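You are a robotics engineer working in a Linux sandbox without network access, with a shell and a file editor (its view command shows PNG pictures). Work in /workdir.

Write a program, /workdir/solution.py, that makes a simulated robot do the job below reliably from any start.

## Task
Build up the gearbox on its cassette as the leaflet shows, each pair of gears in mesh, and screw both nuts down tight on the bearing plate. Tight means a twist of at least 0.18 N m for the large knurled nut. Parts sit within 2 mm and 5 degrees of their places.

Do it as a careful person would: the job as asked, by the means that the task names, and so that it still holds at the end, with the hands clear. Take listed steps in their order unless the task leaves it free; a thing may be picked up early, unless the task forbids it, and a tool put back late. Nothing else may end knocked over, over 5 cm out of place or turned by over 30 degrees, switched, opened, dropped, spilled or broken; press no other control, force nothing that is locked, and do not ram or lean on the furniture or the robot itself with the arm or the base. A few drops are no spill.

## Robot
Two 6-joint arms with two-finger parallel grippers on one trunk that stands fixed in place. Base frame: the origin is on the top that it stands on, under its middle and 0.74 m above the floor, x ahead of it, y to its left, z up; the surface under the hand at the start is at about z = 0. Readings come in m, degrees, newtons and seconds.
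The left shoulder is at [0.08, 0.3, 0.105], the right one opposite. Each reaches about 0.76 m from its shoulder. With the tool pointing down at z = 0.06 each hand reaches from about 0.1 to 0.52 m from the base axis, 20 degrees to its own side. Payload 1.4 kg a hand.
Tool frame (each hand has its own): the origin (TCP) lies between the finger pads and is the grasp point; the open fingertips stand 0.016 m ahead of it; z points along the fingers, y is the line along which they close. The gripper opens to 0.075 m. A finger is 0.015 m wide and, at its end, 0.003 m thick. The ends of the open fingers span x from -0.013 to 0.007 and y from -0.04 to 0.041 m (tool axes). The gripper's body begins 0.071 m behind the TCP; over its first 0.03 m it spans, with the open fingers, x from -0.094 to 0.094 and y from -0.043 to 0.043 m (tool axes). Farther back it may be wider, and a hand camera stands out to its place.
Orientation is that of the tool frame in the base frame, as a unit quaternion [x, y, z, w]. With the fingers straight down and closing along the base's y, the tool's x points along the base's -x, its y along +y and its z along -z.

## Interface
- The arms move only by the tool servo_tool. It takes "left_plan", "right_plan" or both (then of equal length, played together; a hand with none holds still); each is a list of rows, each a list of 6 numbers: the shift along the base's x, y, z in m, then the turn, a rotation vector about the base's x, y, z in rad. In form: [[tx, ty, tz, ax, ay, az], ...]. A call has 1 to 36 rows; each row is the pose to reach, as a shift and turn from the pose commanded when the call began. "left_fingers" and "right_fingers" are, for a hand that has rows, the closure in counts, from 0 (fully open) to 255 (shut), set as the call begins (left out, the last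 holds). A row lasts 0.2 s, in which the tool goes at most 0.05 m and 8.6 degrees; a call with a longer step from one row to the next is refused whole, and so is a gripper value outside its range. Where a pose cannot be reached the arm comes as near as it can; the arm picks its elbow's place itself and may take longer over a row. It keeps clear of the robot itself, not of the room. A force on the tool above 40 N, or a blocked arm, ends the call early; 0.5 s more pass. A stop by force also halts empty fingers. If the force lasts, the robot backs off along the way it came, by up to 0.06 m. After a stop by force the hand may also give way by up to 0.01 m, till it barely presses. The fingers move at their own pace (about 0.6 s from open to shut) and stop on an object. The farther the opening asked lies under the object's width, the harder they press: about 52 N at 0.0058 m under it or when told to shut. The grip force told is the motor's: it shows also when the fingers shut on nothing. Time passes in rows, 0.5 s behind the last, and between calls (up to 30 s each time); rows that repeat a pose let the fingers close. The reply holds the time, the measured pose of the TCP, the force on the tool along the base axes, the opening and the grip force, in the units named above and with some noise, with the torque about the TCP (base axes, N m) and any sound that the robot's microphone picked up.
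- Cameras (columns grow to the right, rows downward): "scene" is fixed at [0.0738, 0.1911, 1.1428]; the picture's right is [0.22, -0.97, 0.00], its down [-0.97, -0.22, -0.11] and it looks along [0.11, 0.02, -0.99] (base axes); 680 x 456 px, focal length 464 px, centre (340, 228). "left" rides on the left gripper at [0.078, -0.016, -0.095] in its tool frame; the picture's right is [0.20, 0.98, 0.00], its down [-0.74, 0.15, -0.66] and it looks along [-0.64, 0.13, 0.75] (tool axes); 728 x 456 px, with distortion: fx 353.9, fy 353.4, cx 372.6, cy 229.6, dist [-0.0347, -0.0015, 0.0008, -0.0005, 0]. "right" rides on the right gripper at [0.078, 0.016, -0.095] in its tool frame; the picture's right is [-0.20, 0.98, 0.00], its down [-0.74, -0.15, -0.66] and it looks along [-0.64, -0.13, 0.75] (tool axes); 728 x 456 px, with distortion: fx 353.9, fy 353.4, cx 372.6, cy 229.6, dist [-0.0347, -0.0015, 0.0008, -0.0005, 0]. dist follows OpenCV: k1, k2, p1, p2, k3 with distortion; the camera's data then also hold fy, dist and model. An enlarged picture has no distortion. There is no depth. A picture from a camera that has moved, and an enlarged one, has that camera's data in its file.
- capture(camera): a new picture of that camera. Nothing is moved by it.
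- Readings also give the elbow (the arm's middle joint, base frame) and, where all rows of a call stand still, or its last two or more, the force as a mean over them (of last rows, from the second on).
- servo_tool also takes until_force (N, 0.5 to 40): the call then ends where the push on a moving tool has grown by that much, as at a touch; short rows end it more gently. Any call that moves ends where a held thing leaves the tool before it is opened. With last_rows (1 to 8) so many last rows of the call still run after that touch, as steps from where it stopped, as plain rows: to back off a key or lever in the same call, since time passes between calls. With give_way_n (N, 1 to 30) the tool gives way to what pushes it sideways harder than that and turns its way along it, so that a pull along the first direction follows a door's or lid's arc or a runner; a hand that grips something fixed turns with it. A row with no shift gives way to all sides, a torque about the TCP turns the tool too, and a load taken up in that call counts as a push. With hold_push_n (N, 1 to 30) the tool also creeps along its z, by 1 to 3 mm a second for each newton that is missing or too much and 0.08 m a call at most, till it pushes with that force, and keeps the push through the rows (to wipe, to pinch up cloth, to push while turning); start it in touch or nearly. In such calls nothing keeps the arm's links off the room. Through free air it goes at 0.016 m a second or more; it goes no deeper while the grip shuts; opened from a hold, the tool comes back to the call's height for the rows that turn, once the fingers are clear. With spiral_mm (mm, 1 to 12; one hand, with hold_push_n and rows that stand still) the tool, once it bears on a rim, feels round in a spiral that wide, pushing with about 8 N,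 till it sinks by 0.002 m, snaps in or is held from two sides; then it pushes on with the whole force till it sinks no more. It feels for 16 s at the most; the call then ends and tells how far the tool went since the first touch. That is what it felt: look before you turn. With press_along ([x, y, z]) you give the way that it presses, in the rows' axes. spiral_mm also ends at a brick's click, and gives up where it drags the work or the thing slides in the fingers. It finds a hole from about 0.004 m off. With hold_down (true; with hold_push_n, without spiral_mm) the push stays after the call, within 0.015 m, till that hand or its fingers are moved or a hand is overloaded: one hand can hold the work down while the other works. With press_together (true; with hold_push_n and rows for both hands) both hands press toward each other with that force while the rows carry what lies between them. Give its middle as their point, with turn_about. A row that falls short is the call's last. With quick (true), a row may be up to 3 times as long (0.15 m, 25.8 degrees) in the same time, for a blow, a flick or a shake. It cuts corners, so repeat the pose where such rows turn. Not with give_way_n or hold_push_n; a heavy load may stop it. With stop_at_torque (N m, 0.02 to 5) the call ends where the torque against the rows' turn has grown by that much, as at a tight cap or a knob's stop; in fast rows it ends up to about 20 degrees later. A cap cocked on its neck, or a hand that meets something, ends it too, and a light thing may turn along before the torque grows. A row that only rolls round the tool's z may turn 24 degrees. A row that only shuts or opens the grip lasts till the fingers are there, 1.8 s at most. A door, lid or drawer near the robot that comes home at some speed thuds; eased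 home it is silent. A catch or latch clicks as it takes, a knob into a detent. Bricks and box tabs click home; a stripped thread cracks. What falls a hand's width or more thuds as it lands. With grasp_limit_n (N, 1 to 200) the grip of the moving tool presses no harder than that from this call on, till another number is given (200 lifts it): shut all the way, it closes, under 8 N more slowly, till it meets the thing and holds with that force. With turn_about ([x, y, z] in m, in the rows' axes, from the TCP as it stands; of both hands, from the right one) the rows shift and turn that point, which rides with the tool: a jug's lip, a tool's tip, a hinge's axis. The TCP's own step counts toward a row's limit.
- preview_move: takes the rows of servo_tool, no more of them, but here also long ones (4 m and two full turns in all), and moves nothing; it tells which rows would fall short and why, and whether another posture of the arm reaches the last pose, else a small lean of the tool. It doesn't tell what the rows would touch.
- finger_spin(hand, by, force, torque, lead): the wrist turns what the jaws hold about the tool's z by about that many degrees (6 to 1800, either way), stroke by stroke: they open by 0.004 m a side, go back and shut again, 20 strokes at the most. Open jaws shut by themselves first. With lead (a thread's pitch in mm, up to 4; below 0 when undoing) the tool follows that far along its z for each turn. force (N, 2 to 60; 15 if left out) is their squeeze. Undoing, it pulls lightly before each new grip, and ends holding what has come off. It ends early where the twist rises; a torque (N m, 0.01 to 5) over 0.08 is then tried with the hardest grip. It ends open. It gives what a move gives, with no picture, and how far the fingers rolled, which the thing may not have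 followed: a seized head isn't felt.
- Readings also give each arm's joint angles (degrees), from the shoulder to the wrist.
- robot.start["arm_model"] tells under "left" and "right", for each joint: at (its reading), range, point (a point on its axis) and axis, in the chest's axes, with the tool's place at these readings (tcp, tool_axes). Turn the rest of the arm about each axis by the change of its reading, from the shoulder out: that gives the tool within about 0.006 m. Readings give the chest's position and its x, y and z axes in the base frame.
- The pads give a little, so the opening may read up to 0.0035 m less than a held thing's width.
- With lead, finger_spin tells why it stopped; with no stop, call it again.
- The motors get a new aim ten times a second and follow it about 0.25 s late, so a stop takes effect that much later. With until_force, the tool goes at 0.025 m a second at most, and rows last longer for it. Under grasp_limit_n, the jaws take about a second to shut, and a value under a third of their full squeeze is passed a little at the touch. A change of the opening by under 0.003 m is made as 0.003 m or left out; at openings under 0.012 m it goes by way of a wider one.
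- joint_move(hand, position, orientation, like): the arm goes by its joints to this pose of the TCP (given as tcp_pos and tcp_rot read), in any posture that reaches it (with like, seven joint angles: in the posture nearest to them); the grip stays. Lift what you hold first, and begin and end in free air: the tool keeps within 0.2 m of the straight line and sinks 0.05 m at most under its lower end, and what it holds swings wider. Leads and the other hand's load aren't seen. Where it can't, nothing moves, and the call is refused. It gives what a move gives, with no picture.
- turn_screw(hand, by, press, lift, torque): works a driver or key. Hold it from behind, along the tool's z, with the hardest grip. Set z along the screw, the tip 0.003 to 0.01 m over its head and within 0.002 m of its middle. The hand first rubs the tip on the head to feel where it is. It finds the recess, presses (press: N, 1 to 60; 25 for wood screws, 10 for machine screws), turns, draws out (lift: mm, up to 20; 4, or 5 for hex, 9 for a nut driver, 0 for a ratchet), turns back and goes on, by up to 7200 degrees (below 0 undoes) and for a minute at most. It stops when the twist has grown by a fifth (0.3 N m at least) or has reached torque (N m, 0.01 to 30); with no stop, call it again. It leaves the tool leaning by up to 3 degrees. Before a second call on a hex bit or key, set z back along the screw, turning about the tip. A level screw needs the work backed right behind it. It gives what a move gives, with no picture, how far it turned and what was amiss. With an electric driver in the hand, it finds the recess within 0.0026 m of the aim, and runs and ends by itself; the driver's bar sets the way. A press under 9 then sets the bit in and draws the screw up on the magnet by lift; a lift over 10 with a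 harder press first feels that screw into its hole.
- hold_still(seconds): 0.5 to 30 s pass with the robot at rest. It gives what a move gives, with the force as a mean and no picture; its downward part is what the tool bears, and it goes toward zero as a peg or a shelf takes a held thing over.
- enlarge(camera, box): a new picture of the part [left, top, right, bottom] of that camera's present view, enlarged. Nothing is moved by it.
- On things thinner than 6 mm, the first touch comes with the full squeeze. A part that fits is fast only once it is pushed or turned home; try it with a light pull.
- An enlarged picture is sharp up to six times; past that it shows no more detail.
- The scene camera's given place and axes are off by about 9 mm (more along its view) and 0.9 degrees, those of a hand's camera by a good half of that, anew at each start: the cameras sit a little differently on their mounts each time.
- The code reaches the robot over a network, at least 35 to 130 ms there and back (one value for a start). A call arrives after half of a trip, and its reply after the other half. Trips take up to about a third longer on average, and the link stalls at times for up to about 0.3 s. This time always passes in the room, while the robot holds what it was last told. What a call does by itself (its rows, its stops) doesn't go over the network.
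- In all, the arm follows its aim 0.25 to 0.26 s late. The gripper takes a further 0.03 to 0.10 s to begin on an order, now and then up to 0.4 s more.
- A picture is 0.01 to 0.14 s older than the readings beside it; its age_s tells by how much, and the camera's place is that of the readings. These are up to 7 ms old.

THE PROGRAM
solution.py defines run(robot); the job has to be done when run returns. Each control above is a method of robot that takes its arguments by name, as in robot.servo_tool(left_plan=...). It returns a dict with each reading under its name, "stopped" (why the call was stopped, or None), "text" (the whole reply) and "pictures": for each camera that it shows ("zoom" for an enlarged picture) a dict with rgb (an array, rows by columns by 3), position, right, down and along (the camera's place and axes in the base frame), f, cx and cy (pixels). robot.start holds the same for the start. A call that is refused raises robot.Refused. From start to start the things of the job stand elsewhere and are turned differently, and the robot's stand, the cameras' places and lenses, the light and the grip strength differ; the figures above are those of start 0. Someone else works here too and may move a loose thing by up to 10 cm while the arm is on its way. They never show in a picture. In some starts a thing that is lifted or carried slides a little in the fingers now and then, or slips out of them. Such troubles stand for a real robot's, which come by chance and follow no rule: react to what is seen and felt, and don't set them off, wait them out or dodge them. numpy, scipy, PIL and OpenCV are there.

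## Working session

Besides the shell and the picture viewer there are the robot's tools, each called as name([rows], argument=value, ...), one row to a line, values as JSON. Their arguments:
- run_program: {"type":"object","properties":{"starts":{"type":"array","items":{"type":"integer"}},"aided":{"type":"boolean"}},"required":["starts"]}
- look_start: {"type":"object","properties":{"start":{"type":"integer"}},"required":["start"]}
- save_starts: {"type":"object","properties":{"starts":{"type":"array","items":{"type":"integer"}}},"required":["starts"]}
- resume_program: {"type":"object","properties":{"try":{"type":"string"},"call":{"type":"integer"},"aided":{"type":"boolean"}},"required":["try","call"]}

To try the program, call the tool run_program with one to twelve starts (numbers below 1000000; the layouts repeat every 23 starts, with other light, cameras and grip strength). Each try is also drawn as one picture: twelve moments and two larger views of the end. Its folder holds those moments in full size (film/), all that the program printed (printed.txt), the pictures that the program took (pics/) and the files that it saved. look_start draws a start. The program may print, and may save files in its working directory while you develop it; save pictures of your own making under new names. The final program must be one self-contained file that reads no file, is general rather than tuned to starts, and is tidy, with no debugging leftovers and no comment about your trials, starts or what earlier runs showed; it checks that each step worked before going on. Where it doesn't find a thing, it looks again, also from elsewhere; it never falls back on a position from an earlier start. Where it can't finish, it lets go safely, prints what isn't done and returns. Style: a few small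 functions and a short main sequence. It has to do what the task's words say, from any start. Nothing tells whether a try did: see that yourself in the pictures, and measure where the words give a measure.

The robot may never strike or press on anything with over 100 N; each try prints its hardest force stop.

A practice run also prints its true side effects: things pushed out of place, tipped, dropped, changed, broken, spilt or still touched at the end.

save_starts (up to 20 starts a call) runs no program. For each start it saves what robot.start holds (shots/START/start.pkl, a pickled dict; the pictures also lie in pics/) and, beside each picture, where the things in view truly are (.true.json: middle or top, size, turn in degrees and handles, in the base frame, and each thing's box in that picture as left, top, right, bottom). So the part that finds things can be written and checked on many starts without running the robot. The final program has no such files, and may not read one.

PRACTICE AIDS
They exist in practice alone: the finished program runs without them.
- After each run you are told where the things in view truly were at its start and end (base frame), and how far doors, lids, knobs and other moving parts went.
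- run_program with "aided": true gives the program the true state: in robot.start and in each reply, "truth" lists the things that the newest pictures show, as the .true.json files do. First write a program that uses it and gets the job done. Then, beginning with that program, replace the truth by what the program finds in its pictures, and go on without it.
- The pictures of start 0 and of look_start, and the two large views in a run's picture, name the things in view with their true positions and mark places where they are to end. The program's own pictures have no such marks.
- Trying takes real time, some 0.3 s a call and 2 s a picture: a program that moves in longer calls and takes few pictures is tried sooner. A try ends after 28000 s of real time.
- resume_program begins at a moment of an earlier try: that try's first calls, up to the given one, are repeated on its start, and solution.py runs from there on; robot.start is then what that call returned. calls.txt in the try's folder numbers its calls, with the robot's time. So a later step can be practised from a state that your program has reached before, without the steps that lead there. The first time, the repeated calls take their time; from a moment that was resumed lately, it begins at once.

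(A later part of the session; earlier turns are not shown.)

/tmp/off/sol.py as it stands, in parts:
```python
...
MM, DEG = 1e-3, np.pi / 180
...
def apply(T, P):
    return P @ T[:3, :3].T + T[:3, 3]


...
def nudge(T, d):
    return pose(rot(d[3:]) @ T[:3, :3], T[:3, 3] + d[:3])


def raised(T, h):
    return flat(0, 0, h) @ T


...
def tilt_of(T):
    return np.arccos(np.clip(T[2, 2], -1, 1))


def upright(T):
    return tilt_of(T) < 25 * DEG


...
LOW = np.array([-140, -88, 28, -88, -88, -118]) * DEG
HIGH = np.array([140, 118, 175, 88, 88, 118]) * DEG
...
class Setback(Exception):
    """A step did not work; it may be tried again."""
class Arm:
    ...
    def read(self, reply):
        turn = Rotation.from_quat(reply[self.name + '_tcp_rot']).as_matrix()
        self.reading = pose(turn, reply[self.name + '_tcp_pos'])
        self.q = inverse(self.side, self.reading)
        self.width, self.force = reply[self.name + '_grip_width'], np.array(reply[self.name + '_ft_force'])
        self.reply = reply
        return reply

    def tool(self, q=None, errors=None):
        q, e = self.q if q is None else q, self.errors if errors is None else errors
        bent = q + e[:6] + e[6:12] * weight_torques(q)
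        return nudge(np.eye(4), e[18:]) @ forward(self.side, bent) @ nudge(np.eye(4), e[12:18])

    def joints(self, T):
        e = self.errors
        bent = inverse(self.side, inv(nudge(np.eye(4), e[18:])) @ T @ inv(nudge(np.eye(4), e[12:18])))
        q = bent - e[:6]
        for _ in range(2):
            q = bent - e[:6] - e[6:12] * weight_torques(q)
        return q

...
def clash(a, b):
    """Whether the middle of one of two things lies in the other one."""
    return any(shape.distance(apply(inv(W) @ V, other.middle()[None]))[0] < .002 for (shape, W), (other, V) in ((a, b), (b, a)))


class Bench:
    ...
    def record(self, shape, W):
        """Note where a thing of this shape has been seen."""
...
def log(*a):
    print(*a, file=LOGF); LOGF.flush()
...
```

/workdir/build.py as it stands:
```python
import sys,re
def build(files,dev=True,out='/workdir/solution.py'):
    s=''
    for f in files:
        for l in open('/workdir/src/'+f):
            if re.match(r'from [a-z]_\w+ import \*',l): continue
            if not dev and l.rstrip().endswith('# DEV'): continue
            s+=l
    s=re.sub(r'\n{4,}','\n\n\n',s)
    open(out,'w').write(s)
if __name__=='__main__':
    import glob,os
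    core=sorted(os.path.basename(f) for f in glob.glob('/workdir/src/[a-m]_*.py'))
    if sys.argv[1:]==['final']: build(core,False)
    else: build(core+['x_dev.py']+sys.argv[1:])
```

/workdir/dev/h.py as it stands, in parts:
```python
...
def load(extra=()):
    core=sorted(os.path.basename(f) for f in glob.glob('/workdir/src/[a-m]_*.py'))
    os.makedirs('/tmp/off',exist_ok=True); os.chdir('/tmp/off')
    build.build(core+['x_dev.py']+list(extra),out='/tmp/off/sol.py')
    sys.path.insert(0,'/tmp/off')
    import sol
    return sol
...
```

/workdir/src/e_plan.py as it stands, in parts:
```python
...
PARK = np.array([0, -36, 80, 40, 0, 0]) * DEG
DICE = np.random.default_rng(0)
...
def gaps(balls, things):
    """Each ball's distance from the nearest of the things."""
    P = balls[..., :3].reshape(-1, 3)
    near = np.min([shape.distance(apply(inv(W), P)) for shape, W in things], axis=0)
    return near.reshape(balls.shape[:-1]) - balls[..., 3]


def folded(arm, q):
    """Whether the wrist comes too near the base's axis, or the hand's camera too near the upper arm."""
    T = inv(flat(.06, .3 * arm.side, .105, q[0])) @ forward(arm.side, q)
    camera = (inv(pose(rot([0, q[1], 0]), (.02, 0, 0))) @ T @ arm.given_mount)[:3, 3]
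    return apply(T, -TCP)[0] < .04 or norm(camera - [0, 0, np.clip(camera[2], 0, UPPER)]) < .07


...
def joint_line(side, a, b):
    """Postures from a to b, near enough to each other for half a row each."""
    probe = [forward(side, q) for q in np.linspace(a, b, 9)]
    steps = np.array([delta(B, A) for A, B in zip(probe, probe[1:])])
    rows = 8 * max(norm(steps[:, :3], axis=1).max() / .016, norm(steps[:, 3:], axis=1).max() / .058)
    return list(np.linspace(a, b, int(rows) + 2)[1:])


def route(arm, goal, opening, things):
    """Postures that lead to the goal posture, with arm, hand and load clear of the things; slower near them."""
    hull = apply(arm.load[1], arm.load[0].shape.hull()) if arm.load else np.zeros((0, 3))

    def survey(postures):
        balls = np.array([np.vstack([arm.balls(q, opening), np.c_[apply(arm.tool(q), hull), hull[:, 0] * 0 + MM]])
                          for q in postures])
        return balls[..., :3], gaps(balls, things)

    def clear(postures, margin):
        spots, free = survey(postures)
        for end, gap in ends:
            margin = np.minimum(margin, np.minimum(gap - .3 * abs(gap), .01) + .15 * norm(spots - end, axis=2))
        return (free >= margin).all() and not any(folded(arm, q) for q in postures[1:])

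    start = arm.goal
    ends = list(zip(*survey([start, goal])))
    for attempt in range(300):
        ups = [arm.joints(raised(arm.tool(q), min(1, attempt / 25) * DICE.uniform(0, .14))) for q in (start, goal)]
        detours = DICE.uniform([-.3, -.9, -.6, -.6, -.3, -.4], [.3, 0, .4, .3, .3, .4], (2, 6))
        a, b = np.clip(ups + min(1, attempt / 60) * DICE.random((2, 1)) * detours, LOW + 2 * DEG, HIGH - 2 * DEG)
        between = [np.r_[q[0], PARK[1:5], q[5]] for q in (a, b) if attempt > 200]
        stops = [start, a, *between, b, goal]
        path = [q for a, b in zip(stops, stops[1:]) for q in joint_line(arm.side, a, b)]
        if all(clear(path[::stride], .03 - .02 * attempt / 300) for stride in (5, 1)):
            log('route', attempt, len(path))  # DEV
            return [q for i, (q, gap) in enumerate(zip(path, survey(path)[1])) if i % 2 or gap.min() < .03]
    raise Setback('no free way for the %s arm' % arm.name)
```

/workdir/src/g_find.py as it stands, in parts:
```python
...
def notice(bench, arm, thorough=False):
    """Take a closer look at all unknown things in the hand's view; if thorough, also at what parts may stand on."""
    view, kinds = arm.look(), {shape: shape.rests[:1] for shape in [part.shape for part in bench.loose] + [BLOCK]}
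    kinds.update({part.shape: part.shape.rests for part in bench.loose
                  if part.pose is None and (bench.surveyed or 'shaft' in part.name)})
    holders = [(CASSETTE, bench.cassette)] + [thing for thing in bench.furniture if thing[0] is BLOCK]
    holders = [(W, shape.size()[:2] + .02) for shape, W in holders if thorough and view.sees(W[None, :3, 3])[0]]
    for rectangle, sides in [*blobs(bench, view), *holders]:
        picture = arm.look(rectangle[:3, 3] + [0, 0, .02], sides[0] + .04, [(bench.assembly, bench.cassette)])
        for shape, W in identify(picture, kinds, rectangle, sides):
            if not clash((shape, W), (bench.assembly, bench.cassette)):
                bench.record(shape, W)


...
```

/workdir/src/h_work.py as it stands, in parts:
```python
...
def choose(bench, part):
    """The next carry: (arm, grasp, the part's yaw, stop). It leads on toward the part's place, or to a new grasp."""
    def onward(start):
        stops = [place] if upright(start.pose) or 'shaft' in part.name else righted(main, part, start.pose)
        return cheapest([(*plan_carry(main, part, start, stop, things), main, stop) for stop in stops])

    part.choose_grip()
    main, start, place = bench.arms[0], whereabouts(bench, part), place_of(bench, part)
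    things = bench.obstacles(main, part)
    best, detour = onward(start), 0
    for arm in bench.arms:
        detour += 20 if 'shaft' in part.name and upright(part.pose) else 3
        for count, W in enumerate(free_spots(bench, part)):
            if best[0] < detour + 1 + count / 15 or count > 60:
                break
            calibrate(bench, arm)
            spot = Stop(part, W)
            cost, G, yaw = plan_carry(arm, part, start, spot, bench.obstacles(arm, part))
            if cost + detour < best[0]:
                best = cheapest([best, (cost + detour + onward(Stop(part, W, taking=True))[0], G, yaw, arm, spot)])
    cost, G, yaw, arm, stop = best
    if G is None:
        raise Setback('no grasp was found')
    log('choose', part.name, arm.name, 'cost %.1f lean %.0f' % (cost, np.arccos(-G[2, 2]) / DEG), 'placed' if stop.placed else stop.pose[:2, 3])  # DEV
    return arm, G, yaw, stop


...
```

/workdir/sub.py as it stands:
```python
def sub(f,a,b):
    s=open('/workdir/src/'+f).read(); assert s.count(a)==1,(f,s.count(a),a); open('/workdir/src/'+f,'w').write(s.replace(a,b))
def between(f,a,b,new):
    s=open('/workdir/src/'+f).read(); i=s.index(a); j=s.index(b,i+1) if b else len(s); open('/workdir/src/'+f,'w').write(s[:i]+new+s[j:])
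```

```bash
cd /workdir; for r in runs/03[3-7]_start*; do grep -B4 -H -E "left the|no longer|leaves|slip|has left" $r/log.txt 2>/dev/null | grep -E "^runs.*  t" | tail -n 12 | cut -c1-260 | sed -E 's/ +/ /g'; done | head -60
```

```text
runs/034_start4/log.txt- t223.6 l [413.59 238.57 17.96] err [ 1.56 -0.05 6.06 0.05 -0.69 0.13] F [ 0.3 -0.2 1.3] w50.4 g 0.1 
runs/034_start4/log.txt- t225.3 l [413.78 238.48 17.96] err [ 0.84 0.12 2.55 0.02 -0.39 0.14] F [0.3 0.8 2.1] w30.8 g 50.5 {'left_fingers': 255} 
runs/034_start4/log.txt: t226.6 l [411.13 238.75 46.02] err [-2.66 0.44 -7.89 0.35 1.05 0.12] F [-1.3 0.7 -0.5] w0.0 g 36.7 stopped in row 3 (left hand): the held thing left the tool; the commanded pose is now the measured one
runs/034_start7/log.txt- t774.7 l [ 162.78 -136.49 363.11] err [ 4.33 0.42 -5.84 1.01 -1.14 0.94] F [-1.8 2.4 -4. ] w37.8 g 52.4 {'left_fingers': 255} 
runs/034_start7/log.txt: t779.3 l [234.38 3.71 256.18] err [ -68.4 -263.71 34.8 -60.94 33.02 92.06] F [-0.1 0.1 -0.6] w0.0 g 41.6 {'left_fingers': 255} heard: thud | stopped in row 14 (left hand): the held thing left the tool; the commanded pose i
runs/035_start40/log.txt- t407.8 r [ 289.45 -296.64 551.92] err [-2.32 0.17 -1.31 0.4 0.49 0.02] F [-0.5 -0.9 0.3] w0.0 g 37.2 
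runs/035_start40/log.txt- t409.2 r [ 258.51 -299.6 537.64] err [-0.64 0.19 -0.34 0.64 0.09 0.06] F [ 0.4 -2. -1.1] w0.0 g 37.2 
runs/035_start40/log.txt: t413.5 l [282.41 405.98 274.03] err [ 43.78 -34.9 54.72 -28.99 -56.92 24.09] F [-1. 0.2 -0.8] w0.0 g 45.1 {'left_fingers': 255} heard: thud | stopped in row 19 (left hand): the held thing left the tool; the commanded pose is now
runs/035_start43/log.txt- t228.2 l [354.78 497.41 24.19] err [ 0.75 -0.6 5.01 0.05 -0.57 0.29] F [ 0.3 -0.1 0.3] w50.6 g 0.0 
runs/035_start43/log.txt- t229.7 l [354.68 497.61 24.09] err [-0.25 -0.43 1.45 -0.2 -0.18 0.17] F [-0.4 0.8 0.7] w30.6 g 58.3 {'left_fingers': 255} 
runs/035_start43/log.txt: t231.1 l [352.78 496.6 54.8 ] err [-2.73 -1.94 -6.23 -0.62 0.9 0.21] F [-0.8 0.5 -1.9] w0.0 g 42.6 stopped in row 3 (left hand): the held thing left the tool; the commanded pose is now the measured one
runs/035_start44/log.txt- t566.5 r [ 220.54 -615.22 27.16] err [-0.54 -1.2 2.05 -0.27 -0.06 -0.45] F [-0.6 2.1 -0.1] w27.1 g 51.0 {'right_fingers': 255} 
runs/035_start44/log.txt- t567.8 r [ 220.04 -611.16 55. ] err [-2.59 2.9 -8.59 1.33 0.85 -0.09] F [ 0.1 -0.2 -1.9] w27.1 g 51.2 
runs/035_start44/log.txt: t571.5 r [ 334.31 -444.53 160.43] err [ 22.3 -182.4 2.1 -1.23 -2.45 -31.34] F [-0.1 0.2 0. ] w0.0 g 39.4 heard: thud | stopped in row 11 (right hand): the held thing left the tool; the commanded pose is now the measur
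runs/035_start45/log.txt- t765.6 l [ 163.51 -125.38 20.84] err [ 2.04 -0.53 3.13 -0.3 -0.35 0.2 ] F [-0.1 1.8 1.7] w23.6 g 57.5 {'left_fingers': 255} 
runs/035_start45/log.txt- t766.9 l [ 162.73 -122.7 48.54] err [-0.31 2.43 -8.04 1.18 0.26 0.07] F [-0.4 1.3 -2. ] w23.6 g 58.3 
runs/035_start45/log.txt: t769.0 l [268.96 -50.58 121.04] err [ -47.55 -271.36 -50.73 -3.24 -3.09 -81.64] F [ 0.4 -1.2 1.7] w0.0 g 44.1 stopped in row 6 (left hand): the held thing left the tool; the commanded pose is now the measured one
runs/035_start45/log.txt- t788.6 l [214.01 -82.54 20.89] err [ 0.61 0.59 2.24 -0.32 -0.22 0.03] F [-0.4 1.3 -0.7] w23.4 g 58.0 {'left_fingers': 255} 
runs/035_start45/log.txt- t789.9 l [213.85 -80.38 46.63] err [ -0.98 2.77 -10.65 1.55 0.52 0.12] F [-1.1 1.8 -2.1] w23.4 g 58.5 
runs/035_start45/log.txt: t794.4 l [420.55 89.61 283.78] err [ 105.18 -138.38 107.36 -7.08 -24.61 -32.88] F [-0.9 0.1 -0.4] w0.0 g 43.8 heard: thud | stopped in row 15 (left hand): the held thing left the tool; the commanded pose is now the measured o
runs/037_start50/log.txt- t395.3 l [367.4 116.87 17.13] err [ 0.88 0.81 0.66 0.43 -0.36 0.08] F [ 0.1 -0.2 1.7] w14.0 g 51.0 {'left_fingers': 255} 
runs/037_start50/log.txt- t396.5 l [362.63 118.95 44.96] err [-4.71 3.38 -9.99 1.12 1.4 0.09] F [ 0.1 -0.4 -2.7] w15.1 g 0.0 
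runs/037_start50/log.txt: t397.7 l [364.36 117.85 52.06] err [109.26 -21.03 -77.39 -84.34 53.46 47.88] F [ 0.1 0.9 -1.7] w0.0 g 39.3 stopped in row 1 (left hand): the held thing left the tool; the commanded pose is now the measured one
```

```bash
cd /workdir; python3 - <<'EOF'
from sub import *
between('e_plan.py','def route(',None,'''def detour(arm, goal, boldness):
    """Random postures to pass on the way to the goal posture; with a boldness near 1 they lie far off the direct way."""
    ups = [arm.joints(raised(arm.tool(q), min(1, 12 * boldness) * DICE.uniform(0, .14))) for q in (arm.goal, goal)]
    swerves = DICE.uniform([-.3, -.9, -.6, -.6, -.3, -.4], [.3, 0, .4, .3, .3, .4], (2, 6))
    a, b = ups + min(1, 5 * boldness) * DICE.random((2, 1)) * swerves
    return [a, *(np.r_[q[0], PARK[1:5], q[5]] for q in (a, b) if boldness > .67), b]


def route(arm, goal, opening, things):
    """Postures that lead to the goal posture, clear of the things and slower near them; a load is carried low."""
    hull = apply(arm.load[1], arm.load[0].shape.hull()) if arm.load else np.zeros((0, 3))

    def survey(postures):
        balls = np.array([np.vstack([arm.balls(q, opening), np.c_[apply(arm.tool(q), hull), hull[:, 0] * 0 + MM]])
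                          for q in postures])
        return balls[..., :3], gaps(balls, things)

    def clear(postures, margin):
        spots, free = survey(postures)
        for end, gap in ends:
            margin = np.minimum(margin, np.minimum(gap - .3 * abs(gap), .01) + .15 * norm(spots - end, axis=2))
        return (free >= margin).all() and not any(folded(arm, q) for q in postures[1:])

    def through(vias):
        stops = [arm.goal, *np.clip(vias, LOW + 2 * DEG, HIGH - 2 * DEG), goal]
        return [q for a, b in zip(stops, stops[1:]) for q in joint_line(arm.side, a, b)]

    def height(postures):
        return sum(apply(arm.tool(q), hull)[:, 2].max() for q in postures)

    ends = list(zip(*survey([arm.goal, goal])))
    for boldness in np.linspace(0, 1, 300):
        vias, margin = detour(arm, goal, boldness), .03 - .02 * boldness
        path = through(vias)
        if clear(path[::5], margin) and clear(path, margin):
            break
    else:
        raise Setback('no free way for the %s arm' % arm.name)
    for _ in range(150 if arm.load else 0):
        shifts = DICE.normal([0, 0, -.01, 0, 0, 0], [.03, .03, .02, .06, .06, .15], (len(vias), 6)) * DICE.random((len(vias), 1))
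        moved = [arm.joints(nudge(arm.tool(q), shift)) for q, shift in zip(vias, shifts)]
        other = through(moved)
        if height(other) < height(path) and all(clear(other[::stride], min(margin, .02)) for stride in (5, 1)):
            vias, path = moved, other
    log('route', round(boldness * 300), len(path))  # DEV
    return [q for i, (q, gap) in enumerate(zip(path, survey(path)[1])) if i % 2 or gap.min() < .03]
''')
sub('h_work.py','best, detour = onward(start), 0','best, toll = onward(start), 0')
s=open('src/h_work.py').read().replace('detour','toll'); open('src/h_work.py','w').write(s)
EOF
cd dev; (python3 k3.py 0 1 2 5 > /tmp/a.txt &  sleep 3; python3 k3.py 6 7 9 13 > /tmp/b.txt; wait); cat /tmp/a.txt /tmp/b.txt
```

```text
empty                61 rows, mean z, max z, end z, cpu [18.5  0.   0.   0.   0.1] max [54.   0.   0.   0.   2.2]
bearing              8 rows, mean z, max z, end z, cpu [27.8 54.5 78.5 54.5  2.5] max [ 44.   81.4 131.7  54.5   3.4]
input shaft          4 rows, mean z, max z, end z, cpu [ 8.2 45.6 53.5 50.7  0.9] max [10.  56.8 61.9 50.7  1.1]
output shaft         4 rows, mean z, max z, end z, cpu [12.8 45.4 52.2 52.2  1.3] max [20.  46.8 52.2 52.2  1.9]
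white output gear    3 rows, mean z, max z, end z, cpu [ 15.3 112.9 155.6 130.    1.8] max [ 16.  126.3 165.5 130.    2. ]
yellow output gear   4 rows, mean z, max z, end z, cpu [ 19.   93.7 141.  130.    1.9] max [ 23.  103.6 153.9 130.    2.2]
yellow input gear    4 rows, mean z, max z, end z, cpu [ 20.2  78.8 136.3 130.    2.1] max [ 24.   83.  141.6 130.    2.4]
red output gear      4 rows, mean z, max z, end z, cpu [ 23.5 100.1 159.8 130.    2.8] max [ 38.  108.2 199.8 130.    5.1]
red input gear       4 rows, mean z, max z, end z, cpu [ 19.   95.1 145.4 130.    1.8] max [ 27.  115.  155.3 130.    2.3]
blue output gear     4 rows, mean z, max z, end z, cpu [ 14.   98.9 137.8 130.    1.7] max [ 20.  107.3 147.  130.    2.4]
blue input gear      4 rows, mean z, max z, end z, cpu [ 15.5 108.6 154.2 130.    2.1] max [ 22.  127.  158.6 130.    4. ]
plate                7 rows, mean z, max z, end z, cpu [ 28.9  78.5 115.9  96.5   3.1] max [ 43.  118.1 154.2 142.    5.4]
nut                  11 rows, mean z, max z, end z, cpu [ 17.8  86.1 134.6 121.6   1.9] max [ 28.  111.9 179.3 154.    3.6]
empty                54 rows, mean z, max z, end z, cpu [17.   0.   0.   0.   0.1] max [39.   0.   0.   0.   0.2]
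bearing              7 rows, mean z, max z, end z, cpu [20.7 51.8 65.5 54.5  2. ] max [32.  61.8 77.2 54.5  3. ]
input shaft          4 rows, mean z, max z, end z, cpu [12.8 41.2 53.3 50.7  1.5] max [17.  43.5 61.1 50.7  1.9]
output shaft         4 rows, mean z, max z, end z, cpu [13.8 45.6 52.2 52.2  1.1] max [16.  48.5 52.2 52.2  1.3]
white output gear    4 rows, mean z, max z, end z, cpu [ 17.8  97.9 144.1 130.    1.6] max [ 21.  107.9 151.7 130.    1.6]
yellow output gear   4 rows, mean z, max z, end z, cpu [ 15.2 108.4 145.4 130.    1.7] max [ 19.  123.6 167.2 130.    1.8]
yellow input gear    4 rows, mean z, max z, end z, cpu [ 30.   79.7 135.9 130.    2.7] max [ 40.   97.9 139.5 130.    3.6]
red output gear      3 rows, mean z, max z, end z, cpu [ 13.7 103.6 138.1 130.    1.5] max [ 14.  117.9 151.3 130.    1.7]
blue output gear     4 rows, mean z, max z, end z, cpu [ 18.5  99.9 141.2 130.    1.8] max [ 22.  112.9 148.3 130.    1.9]
blue input gear      4 rows, mean z, max z, end z, cpu [ 18.2 103.4 153.6 130.    1.9] max [ 21.  122.3 160.5 130.    2.2]
plate                4 rows, mean z, max z, end z, cpu [ 29.5 107.5 147.  142.    2.8] max [ 43.  127.4 152.3 142.    3.7]
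nut                  9 rows, mean z, max z, end z, cpu [ 20.3  79.2 141.3 140.8   1.9] max [ 32.  107.6 156.9 154.    3.3]
red input gear       3 rows, mean z, max z, end z, cpu [ 18.3  86.5 134.3 130.    2.1] max [ 21.   94.5 135.1 130.    2.3]
```

```bash
cd /workdir; python3 - <<'EOF'
from sub import *
sub('e_plan.py','''    def height(postures):
        return sum(apply(arm.tool(q), hull)[:, 2].max() for q in postures)
''','''    def risk(postures):
        return sum(abs(W[2, 3] - .04) + .05 * tilt_of(W) + .03 for W in (arm.tool(q) @ arm.load[1] for q in postures))
''')
sub('e_plan.py','height(other) < height(path)','risk(other) < risk(path)')
sub('e_plan.py','a load is carried low.','a load goes low and level.')
sub('g_find.py','''            if not clash((shape, W), (bench.assembly, bench.cassette)):
                bench.record(shape, W)''','''            foreign = bench.surveyed and not upright(W) and W[1, 3] > max(bench.span) + .04
            if not foreign and not clash((shape, W), (bench.assembly, bench.cassette)):
                bench.record(shape, W)''')
EOF
cd dev; python3 k3.py 1 7 & (sleep 5; python3 k2.py 0 | tail -3); wait; cd ..; python3 build.py
```

```text
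plate 49 479 13.0
nut 94 699 6.0
nut 94 921 7.1
empty                31 rows, mean z, max z, end z, cpu [16.1  0.   0.   0.   0.1] max [28.   0.   0.   0.   0.2]
bearing              4 rows, mean z, max z, end z, cpu [21.5 53.9 67.5 54.5  2. ] max [33.  69.6 87.5 54.5  2.5]
input shaft          2 rows, mean z, max z, end z, cpu [13.  39.6 50.7 50.7  1.3] max [15.  40.9 50.7 50.7  1.7]
output shaft         2 rows, mean z, max z, end z, cpu [13.5 42.7 52.2 52.2  1. ] max [14.  42.8 52.2 52.2  1. ]
white output gear    2 rows, mean z, max z, end z, cpu [ 18.5  87.8 144.  130.    1.9] max [ 20.   88.6 153.5 130.    2.2]
yellow output gear   2 rows, mean z, max z, end z, cpu [ 14.  109.2 150.9 130.    1.9] max [ 16.  122.8 159.5 130.    1.9]
yellow input gear    2 rows, mean z, max z, end z, cpu [ 15.   82.8 133.8 130.    1.8] max [ 19.   86.3 136.5 130.    2.2]
red output gear      2 rows, mean z, max z, end z, cpu [ 14.5  90.9 137.3 130.    1.8] max [ 18.   96.1 142.6 130.    2.1]
red input gear       2 rows, mean z, max z, end z, cpu [ 24.   80.1 135.6 130.    2.2] max [ 24.   82.3 139.8 130.    2.3]
blue output gear     2 rows, mean z, max z, end z, cpu [ 15.  109.5 140.8 130.    1.7] max [ 18.  120.1 146.3 130.    1.8]
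blue input gear      2 rows, mean z, max z, end z, cpu [ 19.   92.2 139.8 130.    1.9] max [ 23.  102.5 148.1 130.    2.2]
plate                2 rows, mean z, max z, end z, cpu [ 24.   96.1 146.1 142.    2.4] max [ 29.  102.  147.6 142.    3. ]
nut                  7 rows, mean z, max z, end z, cpu [ 20.3  64.8 105.9 103.3   2.1] max [ 33.   90.6 154.  154.    2.8]
```

run_program(starts=[68,72,73,76,78,79,80,81,82,83,84,85])

```text
start 68: the program ran to its end; ended at 1356 s after 711 calls; force stops 0; side effects: none; picture: runs/038_start68/film.png
truly, at the start (base frame, m): ball bearing middle [0.256, 0.295, 0.005], turned 170.0 degrees; ball bearing middle [0.466, 0.207, 0.005], turned -147.0 degrees; input shaft middle [0.443, 0.142, 0.054], turned -38.0 degrees; output shaft middle [0.437, 0.316, 0.059], turned -86.0 degrees; white banded output gear middle [0.306, -0.059, 0.01], turned 5.0 degrees; yellow banded output gear middle [0.146, -0.078, 0.01], turned -50.0 degrees; yellow banded input gear middle [0.261, 0.465, 0.01], turned 86.0 degrees; red banded output gear middle [0.151, 0.11, 0.01], turned -174.0 degrees; red banded input gear middle [0.386, 0.239, 0.01], turned 166.0 degrees; blue banded input gear middle [0.176, 0.268, 0.01], turned -16.0 degrees; bearing plate middle [0.396, -0.201, 0.006], turned -96.0 degrees; large knurled nut middle [0.383, -0.08, 0.008], turned 31.0 degrees; shaft block middle [0.436, 0.343, 0.012], turned -86.0 degrees; gearbox leaflet middle [0.616, 0.163, 0.133], turned -88.0 degrees; blue relay middle [0.294, 0.608, 0.022], turned -90.0 degrees; ignition module middle [0.377, 0.648, 0.031], turned -90.0 degrees
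truly, at the end (base frame, m): ball bearing middle [0.312, 0.181, 0.023], turned 128.0 degrees; ball bearing middle [0.312, 0.135, 0.023], turned -105.0 degrees; input shaft middle [0.312, 0.181, 0.063], turned -38.0 degrees; output shaft middle [0.312, 0.135, 0.063], turned -122.0 degrees; white banded output gear middle [0.312, 0.135, 0.04], turned -13.0 degrees; yellow banded output gear middle [0.312, 0.135, 0.059], turned -7.0 degrees; yellow banded input gear middle [0.312, 0.181, 0.059], turned -19.0 degrees; red banded output gear middle [0.312, 0.135, 0.078], turned -138.0 degrees; red banded input gear middle [0.312, 0.181, 0.078], turned 138.0 degrees; blue banded output gear middle [0.312, 0.135, 0.097], turned -13.0 degrees; blue banded input gear middle [0.312, 0.181, 0.097], turned -80.0 degrees; bearing plate middle [0.312, 0.154, 0.113], turned -90.0 degrees; large knurled nut middle [0.312, 0.224, 0.126], turned -11.0 degrees; large knurled nut middle [0.312, 0.084, 0.126], turned 110.0 degrees

start 72: the program ran to its end; ended at 1335 s after 715 calls; force stops 0; side effects: none; picture: runs/038_start72/film.png
truly, at the start (base frame, m): ball bearing middle [0.185, 0.378, 0.005], turned 142.0 degrees; ball bearing middle [0.472, 0.438, 0.005], turned -14.0 degrees; input shaft middle [0.272, 0.169, 0.062], turned -64.0 degrees; output shaft middle [0.366, 0.311, 0.059], turned -115.0 degrees; white banded output gear middle [0.343, -0.032, 0.01], turned -120.0 degrees; yellow banded output gear middle [0.169, -0.057, 0.01], turned -53.0 degrees; yellow banded input gear middle [0.416, 0.093, 0.01], turned -124.0 degrees; red banded output gear middle [0.393, -0.211, 0.01], turned -113.0 degrees; blue banded output gear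 middle [0.15, 0.152, 0.01], turned -149.0 degrees; blue banded input gear middle [0.334, 0.499, 0.01], turned -97.0 degrees; bearing plate middle [0.54, -0.148, 0.006], turned -172.0 degrees; large knurled nut middle [0.397, 0.484, 0.008], turned -161.0 degrees; large knurled nut middle [0.457, 0.021, 0.008], turned 143.0 degrees; shaft block middle [0.378, 0.336, 0.012], turned -115.0 degrees; gearbox leaflet middle [0.614, 0.232, 0.133], turned -90.0 degrees; blue relay middle [0.294, 0.608, 0.022], turned -90.0 degrees
truly, at the end (base frame, m): ball bearing middle [0.312, 0.181, 0.023], turned -4.0 degrees; input shaft middle [0.312, 0.181, 0.063], turned -43.0 degrees; output shaft middle [0.312, 0.135, 0.063], turned -152.0 degrees; white banded output gear middle [0.312, 0.135, 0.04], turned -142.0 degrees; yellow banded output gear middle [0.312, 0.135, 0.059], turned -14.0 degrees; yellow banded input gear middle [0.312, 0.181, 0.059], turned -136.0 degrees; red banded output gear middle [0.312, 0.135, 0.078], turned -72.0 degrees; blue banded output gear middle [0.312, 0.135, 0.097], turned -147.0 degrees; blue banded input gear middle [0.312, 0.181, 0.097], turned -151.0 degrees; bearing plate middle [0.312, 0.154, 0.113], turned -90.0 degrees; large knurled nut middle [0.312, 0.084, 0.126], turned 54.0 degrees; large knurled nut middle [0.312, 0.224, 0.126], turned 92.0 degrees
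bearing: the left arm was stopped on its way; trying again

start 73: the program ran to its end; ended at 1307 s after 714 calls; force stops 0; side effects: none; picture: runs/038_start73/film.png
truly, at the start (base frame, m): ball bearing middle [0.358, 0.217, 0.005], turned -7.0 degrees; ball bearing middle [0.414, 0.233, 0.005], turned -93.0 degrees; input shaft middle [0.233, 0.351, 0.012], turned -91.0 degrees; output shaft middle [0.337, 0.28, 0.059], turned -90.0 degrees; white banded output gear middle [0.414, -0.022, 0.01], turned -77.0 degrees; yellow banded output gear middle [0.125, -0.181, 0.01], turned 135.0 degrees; yellow banded input gear middle [0.109, 0.176, 0.01], turned 94.0 degrees; red banded output gear middle [0.34, -0.222, 0.01], turned 9.0 degrees; red banded input gear middle [0.223, 0.457, 0.01], turned 66.0 degrees; blue banded output gear middle [0.395, -0.129, 0.01], turned 140.0 degrees; blue banded input gear middle [0.12, 0.021, 0.01], turned -51.0 degrees; bearing plate middle [0.227, -0.23, 0.006], turned -95.0 degrees; large knurled nut middle [0.445, 0.141, 0.008], turned 56.0 degrees; large knurled nut middle [0.416, 0.31, 0.008], turned -167.0 degrees; shaft block middle [0.337, 0.307, 0.012], turned -90.0 degrees; gearbox leaflet middle [0.581, 0.108, 0.133], turned -90.0 degrees
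truly, at the end (base frame, m): ball bearing middle [0.262, 0.131, 0.023], turned -21.0 degrees; ball bearing middle [0.262, 0.085, 0.023], turned -34.0 degrees; input shaft middle [0.262, 0.131, 0.063], turned 96.0 degrees; output shaft middle [0.262, 0.085, 0.063], turned -125.0 degrees; white banded output gear middle [0.262, 0.085, 0.04], turned -110.0 degrees; yellow banded output gear middle [0.262, 0.085, 0.059], turned -173.0 degrees; yellow banded input gear middle [0.262, 0.131, 0.059], turned 95.0 degrees; red banded output gear middle [0.262, 0.085, 0.078], turned 54.0 degrees; red banded input gear middle [0.262, 0.131, 0.078], turned -4.0 degrees; blue banded output gear middle [0.262, 0.085, 0.097], turned 151.0 degrees; blue banded input gear middle [0.262, 0.131, 0.097], turned -19.0 degrees; bearing plate middle [0.262, 0.104, 0.113], turned -90.0 degrees; large knurled nut middle [0.262, 0.174, 0.126], turned -23.0 degrees; large knurled nut middle [0.262, 0.034, 0.126], turned 57.0 degrees
bearing: the part is not where it was; trying again
yellow input gear: the left arm could not reach; trying again
yellow input gear: the left arm could not reach; trying again
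yellow input gear: the left arm could not reach; trying again
yellow input gear: the left arm could not reach; trying again
yellow input gear: the left arm could not reach; trying again
yellow input gear: it found no way there; nothing moved; trying again

start 76: the program ran to its end; ended at 1213 s after 647 calls; force stops 0; side effects: none; picture: runs/038_start76/film.png
truly, at the start (base frame, m): ball bearing middle [0.213, 0.077, 0.005], turned -178.0 degrees; ball bearing middle [0.187, 0.273, 0.005], turned -10.0 degrees; input shaft middle [0.269, 0.276, 0.054], turned -60.0 degrees; output shaft middle [0.419, 0.247, 0.059], turned -123.0 degrees; white banded output gear middle [0.193, 0.166, 0.01], turned 27.0 degrees; yellow banded output gear middle [0.335, -0.134, 0.01], turned -174.0 degrees; yellow banded input gear middle [0.406, 0.164, 0.01], turned 168.0 degrees; red banded output gear middle [0.421, -0.025, 0.01], turned -127.0 degrees; red banded input gear middle [0.456, 0.461, 0.01], turned 146.0 degrees; blue banded output gear middle [0.321, -0.266, 0.01], turned 167.0 degrees; blue banded input gear middle [0.254, 0.491, 0.01], turned 2.0 degrees; bearing plate middle [0.214, -0.015, 0.006], turned 171.0 degrees; large knurled nut middle [0.436, 0.091, 0.008], turned -129.0 degrees; large knurled nut middle [0.469, -0.136, 0.008], turned 156.0 degrees; shaft block middle [0.434, 0.27, 0.012], turned -123.0 degrees; gearbox leaflet middle [0.631, 0.108, 0.133], turned -90.0 degrees
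truly, at the end (base frame, m): input shaft middle [0.312, 0.131, 0.063], turned -87.0 degrees; output shaft middle [0.312, 0.085, 0.063], turned -154.0 degrees; white banded output gear middle [0.312, 0.085, 0.04], turned -27.0 degrees; yellow banded output gear middle [0.312, 0.085, 0.059], turned 175.0 degrees; yellow banded input gear middle [0.312, 0.131, 0.059], turned 133.0 degrees; red banded output gear middle [0.312, 0.085, 0.078], turned -108.0 degrees; red banded input gear middle [0.312, 0.131, 0.078], turned 85.0 degrees; blue banded output gear middle [0.312, 0.085, 0.097], turned -179.0 degrees; blue banded input gear middle [0.312, 0.131, 0.097], turned -62.0 degrees; bearing plate middle [0.312, 0.104, 0.113], turned -90.0 degrees; large knurled nut middle [0.312, 0.174, 0.126], turned -148.0 degrees; large knurled nut middle [0.312, 0.034, 0.126], turned 85.0 degrees

start 78: the program ran to its end; ended at 1148 s after 613 calls; force stops 0; side effects: none; picture: runs/038_start78/film.png
truly, at the start (base frame, m): ball bearing middle [0.423, 0.238, 0.005], turned -162.0 degrees; ball bearing middle [0.159, 0.091, 0.005], turned 40.0 degrees; input shaft middle [0.496, 0.363, 0.054], turned 89.0 degrees; output shaft middle [0.485, 0.242, 0.059], turned -92.0 degrees; white banded output gear middle [0.344, -0.008, 0.01], turned 141.0 degrees; yellow banded output gear middle [0.162, -0.04, 0.01], turned -128.0 degrees; red banded output gear middle [0.344, -0.11, 0.01], turned -3.0 degrees; red banded input gear middle [0.303, 0.381, 0.01], turned -177.0 degrees; blue banded output gear middle [0.483, -0.175, 0.01], turned 145.0 degrees; blue banded input gear middle [0.382, 0.465, 0.01], turned -93.0 degrees; bearing plate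 middle [0.469, -0.006, 0.006], turned -90.0 degrees; large knurled nut middle [0.138, 0.166, 0.008], turned -65.0 degrees; large knurled nut middle [0.231, 0.188, 0.008], turned -123.0 degrees; shaft block middle [0.486, 0.269, 0.012], turned -92.0 degrees; gearbox leaflet middle [0.629, 0.148, 0.133], turned -88.0 degrees; ignition module middle [0.377, 0.648, 0.031], turned -90.0 degrees
truly, at the end (base frame, m): ball bearing middle [0.312, 0.181, 0.023], turned -109.0 degrees; input shaft middle [0.312, 0.181, 0.063], turned 64.0 degrees; output shaft middle [0.312, 0.135, 0.063], turned -113.0 degrees; white banded output gear middle [0.312, 0.135, 0.04], turned 111.0 degrees; yellow banded output gear middle [0.312, 0.135, 0.059], turned -55.0 degrees; red banded output gear middle [0.312, 0.135, 0.078], turned 20.0 degrees; red banded input gear middle [0.312, 0.181, 0.078], turned 122.0 degrees; blue banded output gear middle [0.312, 0.135, 0.097], turned 180.0 degrees; blue banded input gear middle [0.312, 0.181, 0.097], turned -150.0 degrees; bearing plate middle [0.312, 0.154, 0.113], turned -90.0 degrees; large knurled nut middle [0.312, 0.224, 0.126], turned -143.0 degrees; large knurled nut middle [0.312, 0.084, 0.126], turned -131.0 degrees

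start 79: the program ran to its end; ended at 1184 s after 661 calls; force stops 0; side effects: none; picture: runs/038_start79/film.png
truly, at the start (base frame, m): ball bearing middle [0.237, 0.318, 0.005], turned -14.0 degrees; ball bearing middle [0.428, 0.493, 0.005], turned 95.0 degrees; input shaft middle [0.416, 0.259, 0.054], turned 50.0 degrees; output shaft middle [0.437, 0.325, 0.059], turned -93.0 degrees; white banded output gear middle [0.17, 0.201, 0.01], turned 124.0 degrees; yellow banded output gear middle [0.316, -0.046, 0.01], turned -6.0 degrees; yellow banded input gear middle [0.394, 0.135, 0.01], turned 174.0 degrees; red banded output gear middle [0.381, -0.193, 0.01], turned -8.0 degrees; red banded input gear middle [0.207, 0.419, 0.01], turned -29.0 degrees; blue banded output gear middle [0.103, 0.088, 0.01], turned -50.0 degrees; blue banded input gear middle [0.312, 0.453, 0.01], turned 25.0 degrees; bearing plate middle [0.47, 0.0, 0.006], turned -76.0 degrees; large knurled nut middle [0.362, 0.334, 0.008], turned -41.0 degrees; large knurled nut middle [0.474, 0.128, 0.008], turned -15.0 degrees; black relay middle [0.234, 0.668, 0.022], turned -90.0 degrees; black relay middle [0.234, 0.608, 0.022], turned -90.0 degrees
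truly, at the end (base frame, m): ball bearing middle [0.312, 0.181, 0.023], turned -57.0 degrees; input shaft middle [0.312, 0.181, 0.063], turned 26.0 degrees; output shaft middle [0.312, 0.135, 0.063], turned -123.0 degrees; white banded output gear middle [0.312, 0.135, 0.04], turned 49.0 degrees; yellow banded output gear middle [0.312, 0.135, 0.059], turned -12.0 degrees; yellow banded input gear middle [0.312, 0.181, 0.059], turned 179.0 degrees; red banded output gear middle [0.312, 0.135, 0.078], turned 29.0 degrees; red banded input gear middle [0.312, 0.181, 0.078], turned -112.0 degrees; blue banded output gear middle [0.312, 0.135, 0.097], turned 2.0 degrees; blue banded input gear middle [0.312, 0.181, 0.097], turned -32.0 degrees; bearing plate middle [0.312, 0.154, 0.113], turned -90.0 degrees; large knurled nut middle [0.312, 0.084, 0.126], turned -147.0 degrees; large knurled nut middle [0.312, 0.224, 0.126], turned -88.0 degrees
red output gear: the part is not where it was; trying again
nut: the left arm could not reach; trying again

start 80: the program ran to its end; ended at 1322 s after 720 calls; force stops 0; side effects: none; picture: runs/038_start80/film.png
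truly, at the start (base frame, m): ball bearing middle [0.17, 0.019, 0.005], turned -136.0 degrees; ball bearing middle [0.364, 0.436, 0.005], turned -158.0 degrees; input shaft middle [0.479, 0.423, 0.054], turned -99.0 degrees; output shaft middle [0.386, 0.296, 0.059], turned -102.0 degrees; yellow banded output gear middle [0.307, -0.191, 0.01], turned -165.0 degrees; yellow banded input gear middle [0.164, 0.253, 0.01], turned -31.0 degrees; red banded output gear middle [0.428, 0.142, 0.01], turned -84.0 degrees; red banded input gear middle [0.436, 0.552, 0.01], turned -53.0 degrees; blue banded input gear middle [0.18, 0.339, 0.01], turned 117.0 degrees; bearing plate middle [0.415, -0.053, 0.006], turned -111.0 degrees; large knurled nut middle [0.118, 0.454, 0.008], turned -91.0 degrees; large knurled nut middle [0.411, 0.225, 0.008], turned -109.0 degrees; shaft block middle [0.391, 0.323, 0.012], turned -102.0 degrees; gearbox leaflet middle [0.601, 0.178, 0.133], turned -89.0 degrees; blue relay middle [0.294, 0.608, 0.022], turned -90.0 degrees; ignition module middle [0.377, 0.648, 0.031], turned -90.0 degrees
truly, at the end (base frame, m): ball bearing middle [0.312, 0.181, 0.023], turned -106.0 degrees; ball bearing middle [0.312, 0.135, 0.023], turned -159.0 degrees; input shaft middle [0.312, 0.181, 0.063], turned -142.0 degrees; output shaft middle [0.312, 0.135, 0.063], turned -137.0 degrees; white banded output gear middle [0.312, 0.135, 0.04], turned 51.0 degrees; yellow banded output gear middle [0.312, 0.134, 0.059], turned -104.0 degrees; yellow banded input gear middle [0.312, 0.181, 0.059], turned -129.0 degrees; red banded output gear middle [0.312, 0.134, 0.078], turned -72.0 degrees; red banded input gear middle [0.312, 0.181, 0.078],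 turned -128.0 degrees; blue banded output gear middle [0.312, 0.135, 0.097], turned 9.0 degrees; blue banded input gear middle [0.313, 0.181, 0.097], turned -101.0 degrees; bearing plate middle [0.312, 0.154, 0.113], turned -90.0 degrees; large knurled nut middle [0.312, 0.084, 0.126], turned 71.0 degrees; large knurled nut middle [0.312, 0.224, 0.126], turned -133.0 degrees
plate: the left arm was stopped on its way; trying again
plate: the part is not where it was; trying again

start 81: the program ran to its end; ended at 1141 s after 632 calls; force stops 0; side effects: none; picture: runs/038_start81/film.png
truly, at the start (base frame, m): ball bearing middle [0.216, 0.391, 0.005], turned 11.0 degrees; ball bearing middle [0.218, 0.259, 0.005], turned -124.0 degrees; input shaft middle [0.472, 0.25, 0.054], turned 38.0 degrees; output shaft middle [0.453, 0.314, 0.059], turned -88.0 degrees; white banded output gear middle [0.443, 0.163, 0.01], turned 71.0 degrees; yellow banded output gear middle [0.115, -0.17, 0.01], turned -26.0 degrees; yellow banded input gear middle [0.383, 0.294, 0.01], turned -118.0 degrees; red banded output gear middle [0.276, -0.181, 0.01], turned 16.0 degrees; red banded input gear middle [0.463, 0.459, 0.01], turned -169.0 degrees; blue banded output gear middle [0.367, -0.085, 0.01], turned -107.0 degrees; blue banded input gear middle [0.313, 0.403, 0.01], turned -174.0 degrees; bearing plate middle [0.463, -0.054, 0.006], turned -92.0 degrees; large knurled nut middle [0.369, 0.533, 0.008], turned -55.0 degrees; large knurled nut middle [0.234, 0.006, 0.008], turned 161.0 degrees; shaft block middle [0.453, 0.341, 0.012], turned -88.0 degrees; gearbox leaflet middle [0.631, 0.158, 0.133], turned -90.0 degrees
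truly, at the end (base frame, m): ball bearing middle [0.312, 0.181, 0.023], turned 157.0 degrees; input shaft middle [0.312, 0.181, 0.063], turned 14.0 degrees; output shaft middle [0.312, 0.135, 0.063], turned -123.0 degrees; white banded output gear middle [0.312, 0.135, 0.04], turned 55.0 degrees; yellow banded output gear middle [0.312, 0.135, 0.059], turned 76.0 degrees; yellow banded input gear middle [0.312, 0.181, 0.059], turned 157.0 degrees; red banded output gear middle [0.312, 0.135, 0.078], turned 58.0 degrees; red banded input gear middle [0.312, 0.181, 0.078], turned 130.0 degrees; blue banded output gear middle [0.312, 0.135, 0.097], turned -80.0 degrees; blue banded input gear middle [0.312, 0.181, 0.097], turned 134.0 degrees; bearing plate middle [0.312, 0.154, 0.113], turned -90.0 degrees; large knurled nut middle [0.312, 0.084, 0.126], turned 162.0 degrees; large knurled nut middle [0.312, 0.224, 0.126], turned 112.0 degrees
plate: the part needs another grasp; trying again

start 82: the program ran to its end; ended at 1210 s after 632 calls; force stops 0; side effects: none; picture: runs/038_start82/film.png
truly, at the start (base frame, m): ball bearing middle [0.12, -0.091, 0.005], turned 42.0 degrees; ball bearing middle [0.369, -0.394, 0.005], turned 79.0 degrees; input shaft middle [0.222, -0.259, 0.054], turned 104.0 degrees; output shaft middle [0.415, -0.249, 0.059], turned -98.0 degrees; white banded output gear middle [0.119, -0.517, 0.01], turned 12.0 degrees; yellow banded output gear middle [0.158, -0.728, 0.01], turned 72.0 degrees; yellow banded input gear middle [0.205, -0.012, 0.01], turned -160.0 degrees; red banded output gear middle [0.151, -0.384, 0.01], turned -61.0 degrees; red banded input gear middle [0.368, -0.031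, 0.01], turned -52.0 degrees; blue banded output gear middle [0.144, -0.199, 0.01], turned -167.0 degrees; blue banded input gear middle [0.223, -0.168, 0.01], turned -16.0 degrees; bearing plate middle [0.307, -0.624, 0.006], turned 127.0 degrees; large knurled nut middle [0.394, -0.308, 0.008], turned -73.0 degrees; large knurled nut middle [0.387, -0.453, 0.008], turned -47.0 degrees; shaft block middle [0.418, -0.222, 0.012], turned -98.0 degrees; fuse panel leaflet middle [0.541, 0.288, 0.133], turned -90.0 degrees
truly, at the end (base frame, m): output shaft middle [0.262, -0.415, 0.063], turned -135.0 degrees; white banded output gear middle [0.262, -0.415, 0.04], turned -15.0 degrees; yellow banded output gear middle [0.262, -0.415, 0.059], turned 159.0 degrees; red banded output gear middle [0.262, -0.415, 0.078], turned 10.0 degrees; blue banded output gear middle [0.262, -0.415, 0.097], turned 165.0 degrees; bearing plate middle [0.262, -0.396, 0.113], turned -90.0 degrees; large knurled nut middle [0.262, -0.466, 0.126], turned -159.0 degrees
bearing: the part is not where it was; trying again

start 83: the program ran to its end; ended at 1124 s after 630 calls; force stops 0; side effects: none; picture: runs/038_start83/film.png
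truly, at the start (base frame, m): ball bearing middle [0.192, 0.193, 0.005], turned -36.0 degrees; ball bearing middle [0.47, 0.322, 0.005], turned 173.0 degrees; input shaft middle [0.459, 0.438, 0.054], turned -143.0 degrees; output shaft middle [0.4, 0.319, 0.059], turned -86.0 degrees; white banded output gear middle [0.156, 0.108, 0.01], turned 84.0 degrees; yellow banded output gear middle [0.33, -0.195, 0.01], turned -16.0 degrees; yellow banded input gear middle [0.467, 0.181, 0.01], turned 119.0 degrees; red banded output gear middle [0.167, -0.025, 0.01], turned 44.0 degrees; red banded input gear middle [0.324, 0.502, 0.01], turned 105.0 degrees; blue banded output gear middle [0.262, -0.003, 0.01], turned -25.0 degrees; blue banded input gear middle [0.287, 0.414, 0.01], turned 59.0 degrees; bearing plate middle [0.23, -0.195, 0.006], turned -91.0 degrees; large knurled nut middle [0.362, -0.02, 0.008], turned -26.0 degrees; large knurled nut middle [0.486, 0.011, 0.008], turned -46.0 degrees; shaft block middle [0.398, 0.346, 0.012], turned -86.0 degrees; gearbox leaflet middle [0.631, 0.143, 0.133], turned -90.0 degrees
truly, at the end (base frame, m): ball bearing middle [0.312, 0.181, 0.023], turned -67.0 degrees; ball bearing middle [0.312, 0.135, 0.023], turned -179.0 degrees; input shaft middle [0.312, 0.181, 0.063], turned -171.0 degrees; output shaft middle [0.312, 0.135, 0.063], turned -124.0 degrees; white banded output gear middle [0.312, 0.135, 0.04], turned 72.0 degrees; yellow banded output gear middle [0.312, 0.135, 0.059], turned 47.0 degrees; yellow banded input gear middle [0.312, 0.181, 0.059], turned 57.0 degrees; red banded output gear middle [0.312, 0.135, 0.078], turned 86.0 degrees; red banded input gear middle [0.312, 0.181, 0.078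], turned -8.0 degrees; blue banded output gear middle [0.312, 0.135, 0.097], turned 10.0 degrees; blue banded input gear middle [0.312, 0.181, 0.097], turned 6.0 degrees; bearing plate middle [0.312, 0.154, 0.113], turned -90.0 degrees; large knurled nut middle [0.312, 0.224, 0.126], turned -53.0 degrees; large knurled nut middle [0.312, 0.084, 0.126], turned -114.0 degrees
white output gear: the part is not where it was; trying again
red input gear: the part is not in the fingers; trying again

start 84: the program ran to its end; ended at 1253 s after 666 calls; force stops 0; side effects: none; picture: runs/038_start84/film.png
truly, at the start (base frame, m): ball bearing middle [0.166, 0.152, 0.005], turned 46.0 degrees; ball bearing middle [0.259, 0.512, 0.005], turned 12.0 degrees; input shaft middle [0.238, 0.294, 0.054], turned 143.0 degrees; output shaft middle [0.469, 0.323, 0.059], turned -99.0 degrees; white banded output gear middle [0.46, 0.234, 0.01], turned 159.0 degrees; yellow banded output gear middle [0.291, -0.212, 0.01], turned 142.0 degrees; yellow banded input gear middle [0.316, 0.315, 0.01], turned 168.0 degrees; red banded output gear middle [0.173, -0.144, 0.01], turned 91.0 degrees; red banded input gear middle [0.508, 0.484, 0.01], turned 147.0 degrees; blue banded output gear middle [0.248, 0.0, 0.01], turned -102.0 degrees; blue banded input gear middle [0.441, 0.087, 0.01], turned 4.0 degrees; bearing plate middle [0.396, -0.016, 0.006], turned 171.0 degrees; large knurled nut middle [0.481, -0.129, 0.008], turned -105.0 degrees; large knurled nut middle [0.359, -0.119, 0.008], turned -10.0 degrees; shaft block middle [0.473, 0.35, 0.012], turned -99.0 degrees; gearbox leaflet middle [0.631, 0.158, 0.133], turned -90.0 degrees
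truly, at the end (base frame, m): input shaft middle [0.312, 0.181, 0.063], turned 119.0 degrees; output shaft middle [0.312, 0.135, 0.063], turned -139.0 degrees; white banded output gear middle [0.312, 0.135, 0.04], turned 110.0 degrees; yellow banded output gear middle [0.312, 0.135, 0.059], turned -162.0 degrees; yellow banded input gear middle [0.312, 0.182, 0.059], turned 94.0 degrees; red banded output gear middle [0.312, 0.135, 0.078], turned 129.0 degrees; red banded input gear middle [0.312, 0.181, 0.078], turned 77.0 degrees; blue banded output gear middle [0.312, 0.135, 0.097], turned -79.0 degrees; blue banded input gear middle [0.312, 0.181, 0.097], turned 25.0 degrees; bearing plate middle [0.312, 0.154, 0.113], turned -90.0 degrees; large knurled nut middle [0.312, 0.084, 0.126], turned -146.0 degrees; large knurled nut middle [0.312, 0.224, 0.126], turned -29.0 degrees
yellow output gear: the part is not where it was; trying again

start 85: the program ran to its end; ended at 561 s after 244 calls; force stops 0; side effects: none; picture: runs/038_start85/film.png
truly, at the start (base frame, m): ball bearing middle [0.138, -0.472, 0.005], turned -8.0 degrees; ball bearing middle [0.4, 0.086, 0.005], turned -53.0 degrees; input shaft middle [0.009, -0.169, 0.054], turned 59.0 degrees; output shaft middle [0.383, -0.19, 0.059], turned -80.0 degrees; white banded output gear middle [0.161, -0.318, 0.01], turned 99.0 degrees; yellow banded output gear middle [0.195, -0.635, 0.01], turned 162.0 degrees; yellow banded input gear middle [0.335, -0.044, 0.01], turned 175.0 degrees; red banded input gear middle [0.249, -0.121, 0.01], turned 116.0 degrees; blue banded output gear middle [0.298, -0.681, 0.01], turned -47.0 degrees; blue banded input gear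 middle [0.164, -0.176, 0.01], turned 94.0 degrees; bearing plate middle [0.332, -0.514, 0.006], turned 33.0 degrees; large knurled nut middle [0.379, -0.373, 0.008], turned 54.0 degrees; large knurled nut middle [0.024, -0.418, 0.008], turned -45.0 degrees; ignition module middle [0.327, 0.198, 0.031], turned -90.0 degrees; ignition holder middle [0.327, 0.198, 0.007], turned -90.0 degrees; shaft block middle [0.378, -0.164, 0.012], turned -80.0 degrees
truly, at the end (base frame, m): ball bearing middle [0.262, -0.315, 0.023], turned 101.0 degrees; ball bearing middle [0.262, -0.269, 0.023], turned -14.0 degrees; input shaft middle [0.262, -0.269, 0.063], turned -88.0 degrees; output shaft middle [0.262, -0.315, 0.063], turned -107.0 degrees; white banded output gear middle [0.161, -0.318, 0.01], turned 99.0 degrees; yellow banded output gear middle [0.195, -0.635, 0.01], turned 162.0 degrees; yellow banded input gear middle [0.335, -0.044, 0.01], turned 175.0 degrees; red banded output gear middle [0.203, -0.475, 0.01], turned -92.0 degrees; red banded input gear middle [0.249, -0.121, 0.01], turned 116.0 degrees; blue banded output gear middle [0.298, -0.681, 0.01], turned -47.0 degrees; blue banded input gear middle [0.164, -0.176, 0.01], turned 94.0 degrees; bearing plate middle [0.332, -0.514, 0.006], turned 33.0 degrees; large knurled nut middle [0.379, -0.373, 0.008], turned 54.0 degrees
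white output gear: no grasp was found; trying again
white output gear: no grasp was found; trying again
white output gear: no grasp was found; trying again
white output gear: no grasp was found; trying again
white output gear: no grasp was found; trying again
white output gear: no grasp was found; trying again
white output gear: no grasp was found; trying again
white output gear: no grasp was found; trying again
white output gear: no grasp was found; trying again
white output gear: no grasp was found; trying again
Stopped at white output gear: too many tries. Not done: white output gear, yellow output gear, yellow input gear, red output gear, red input gear, blue output gear, blue input gear, plate, nut, nut.
```

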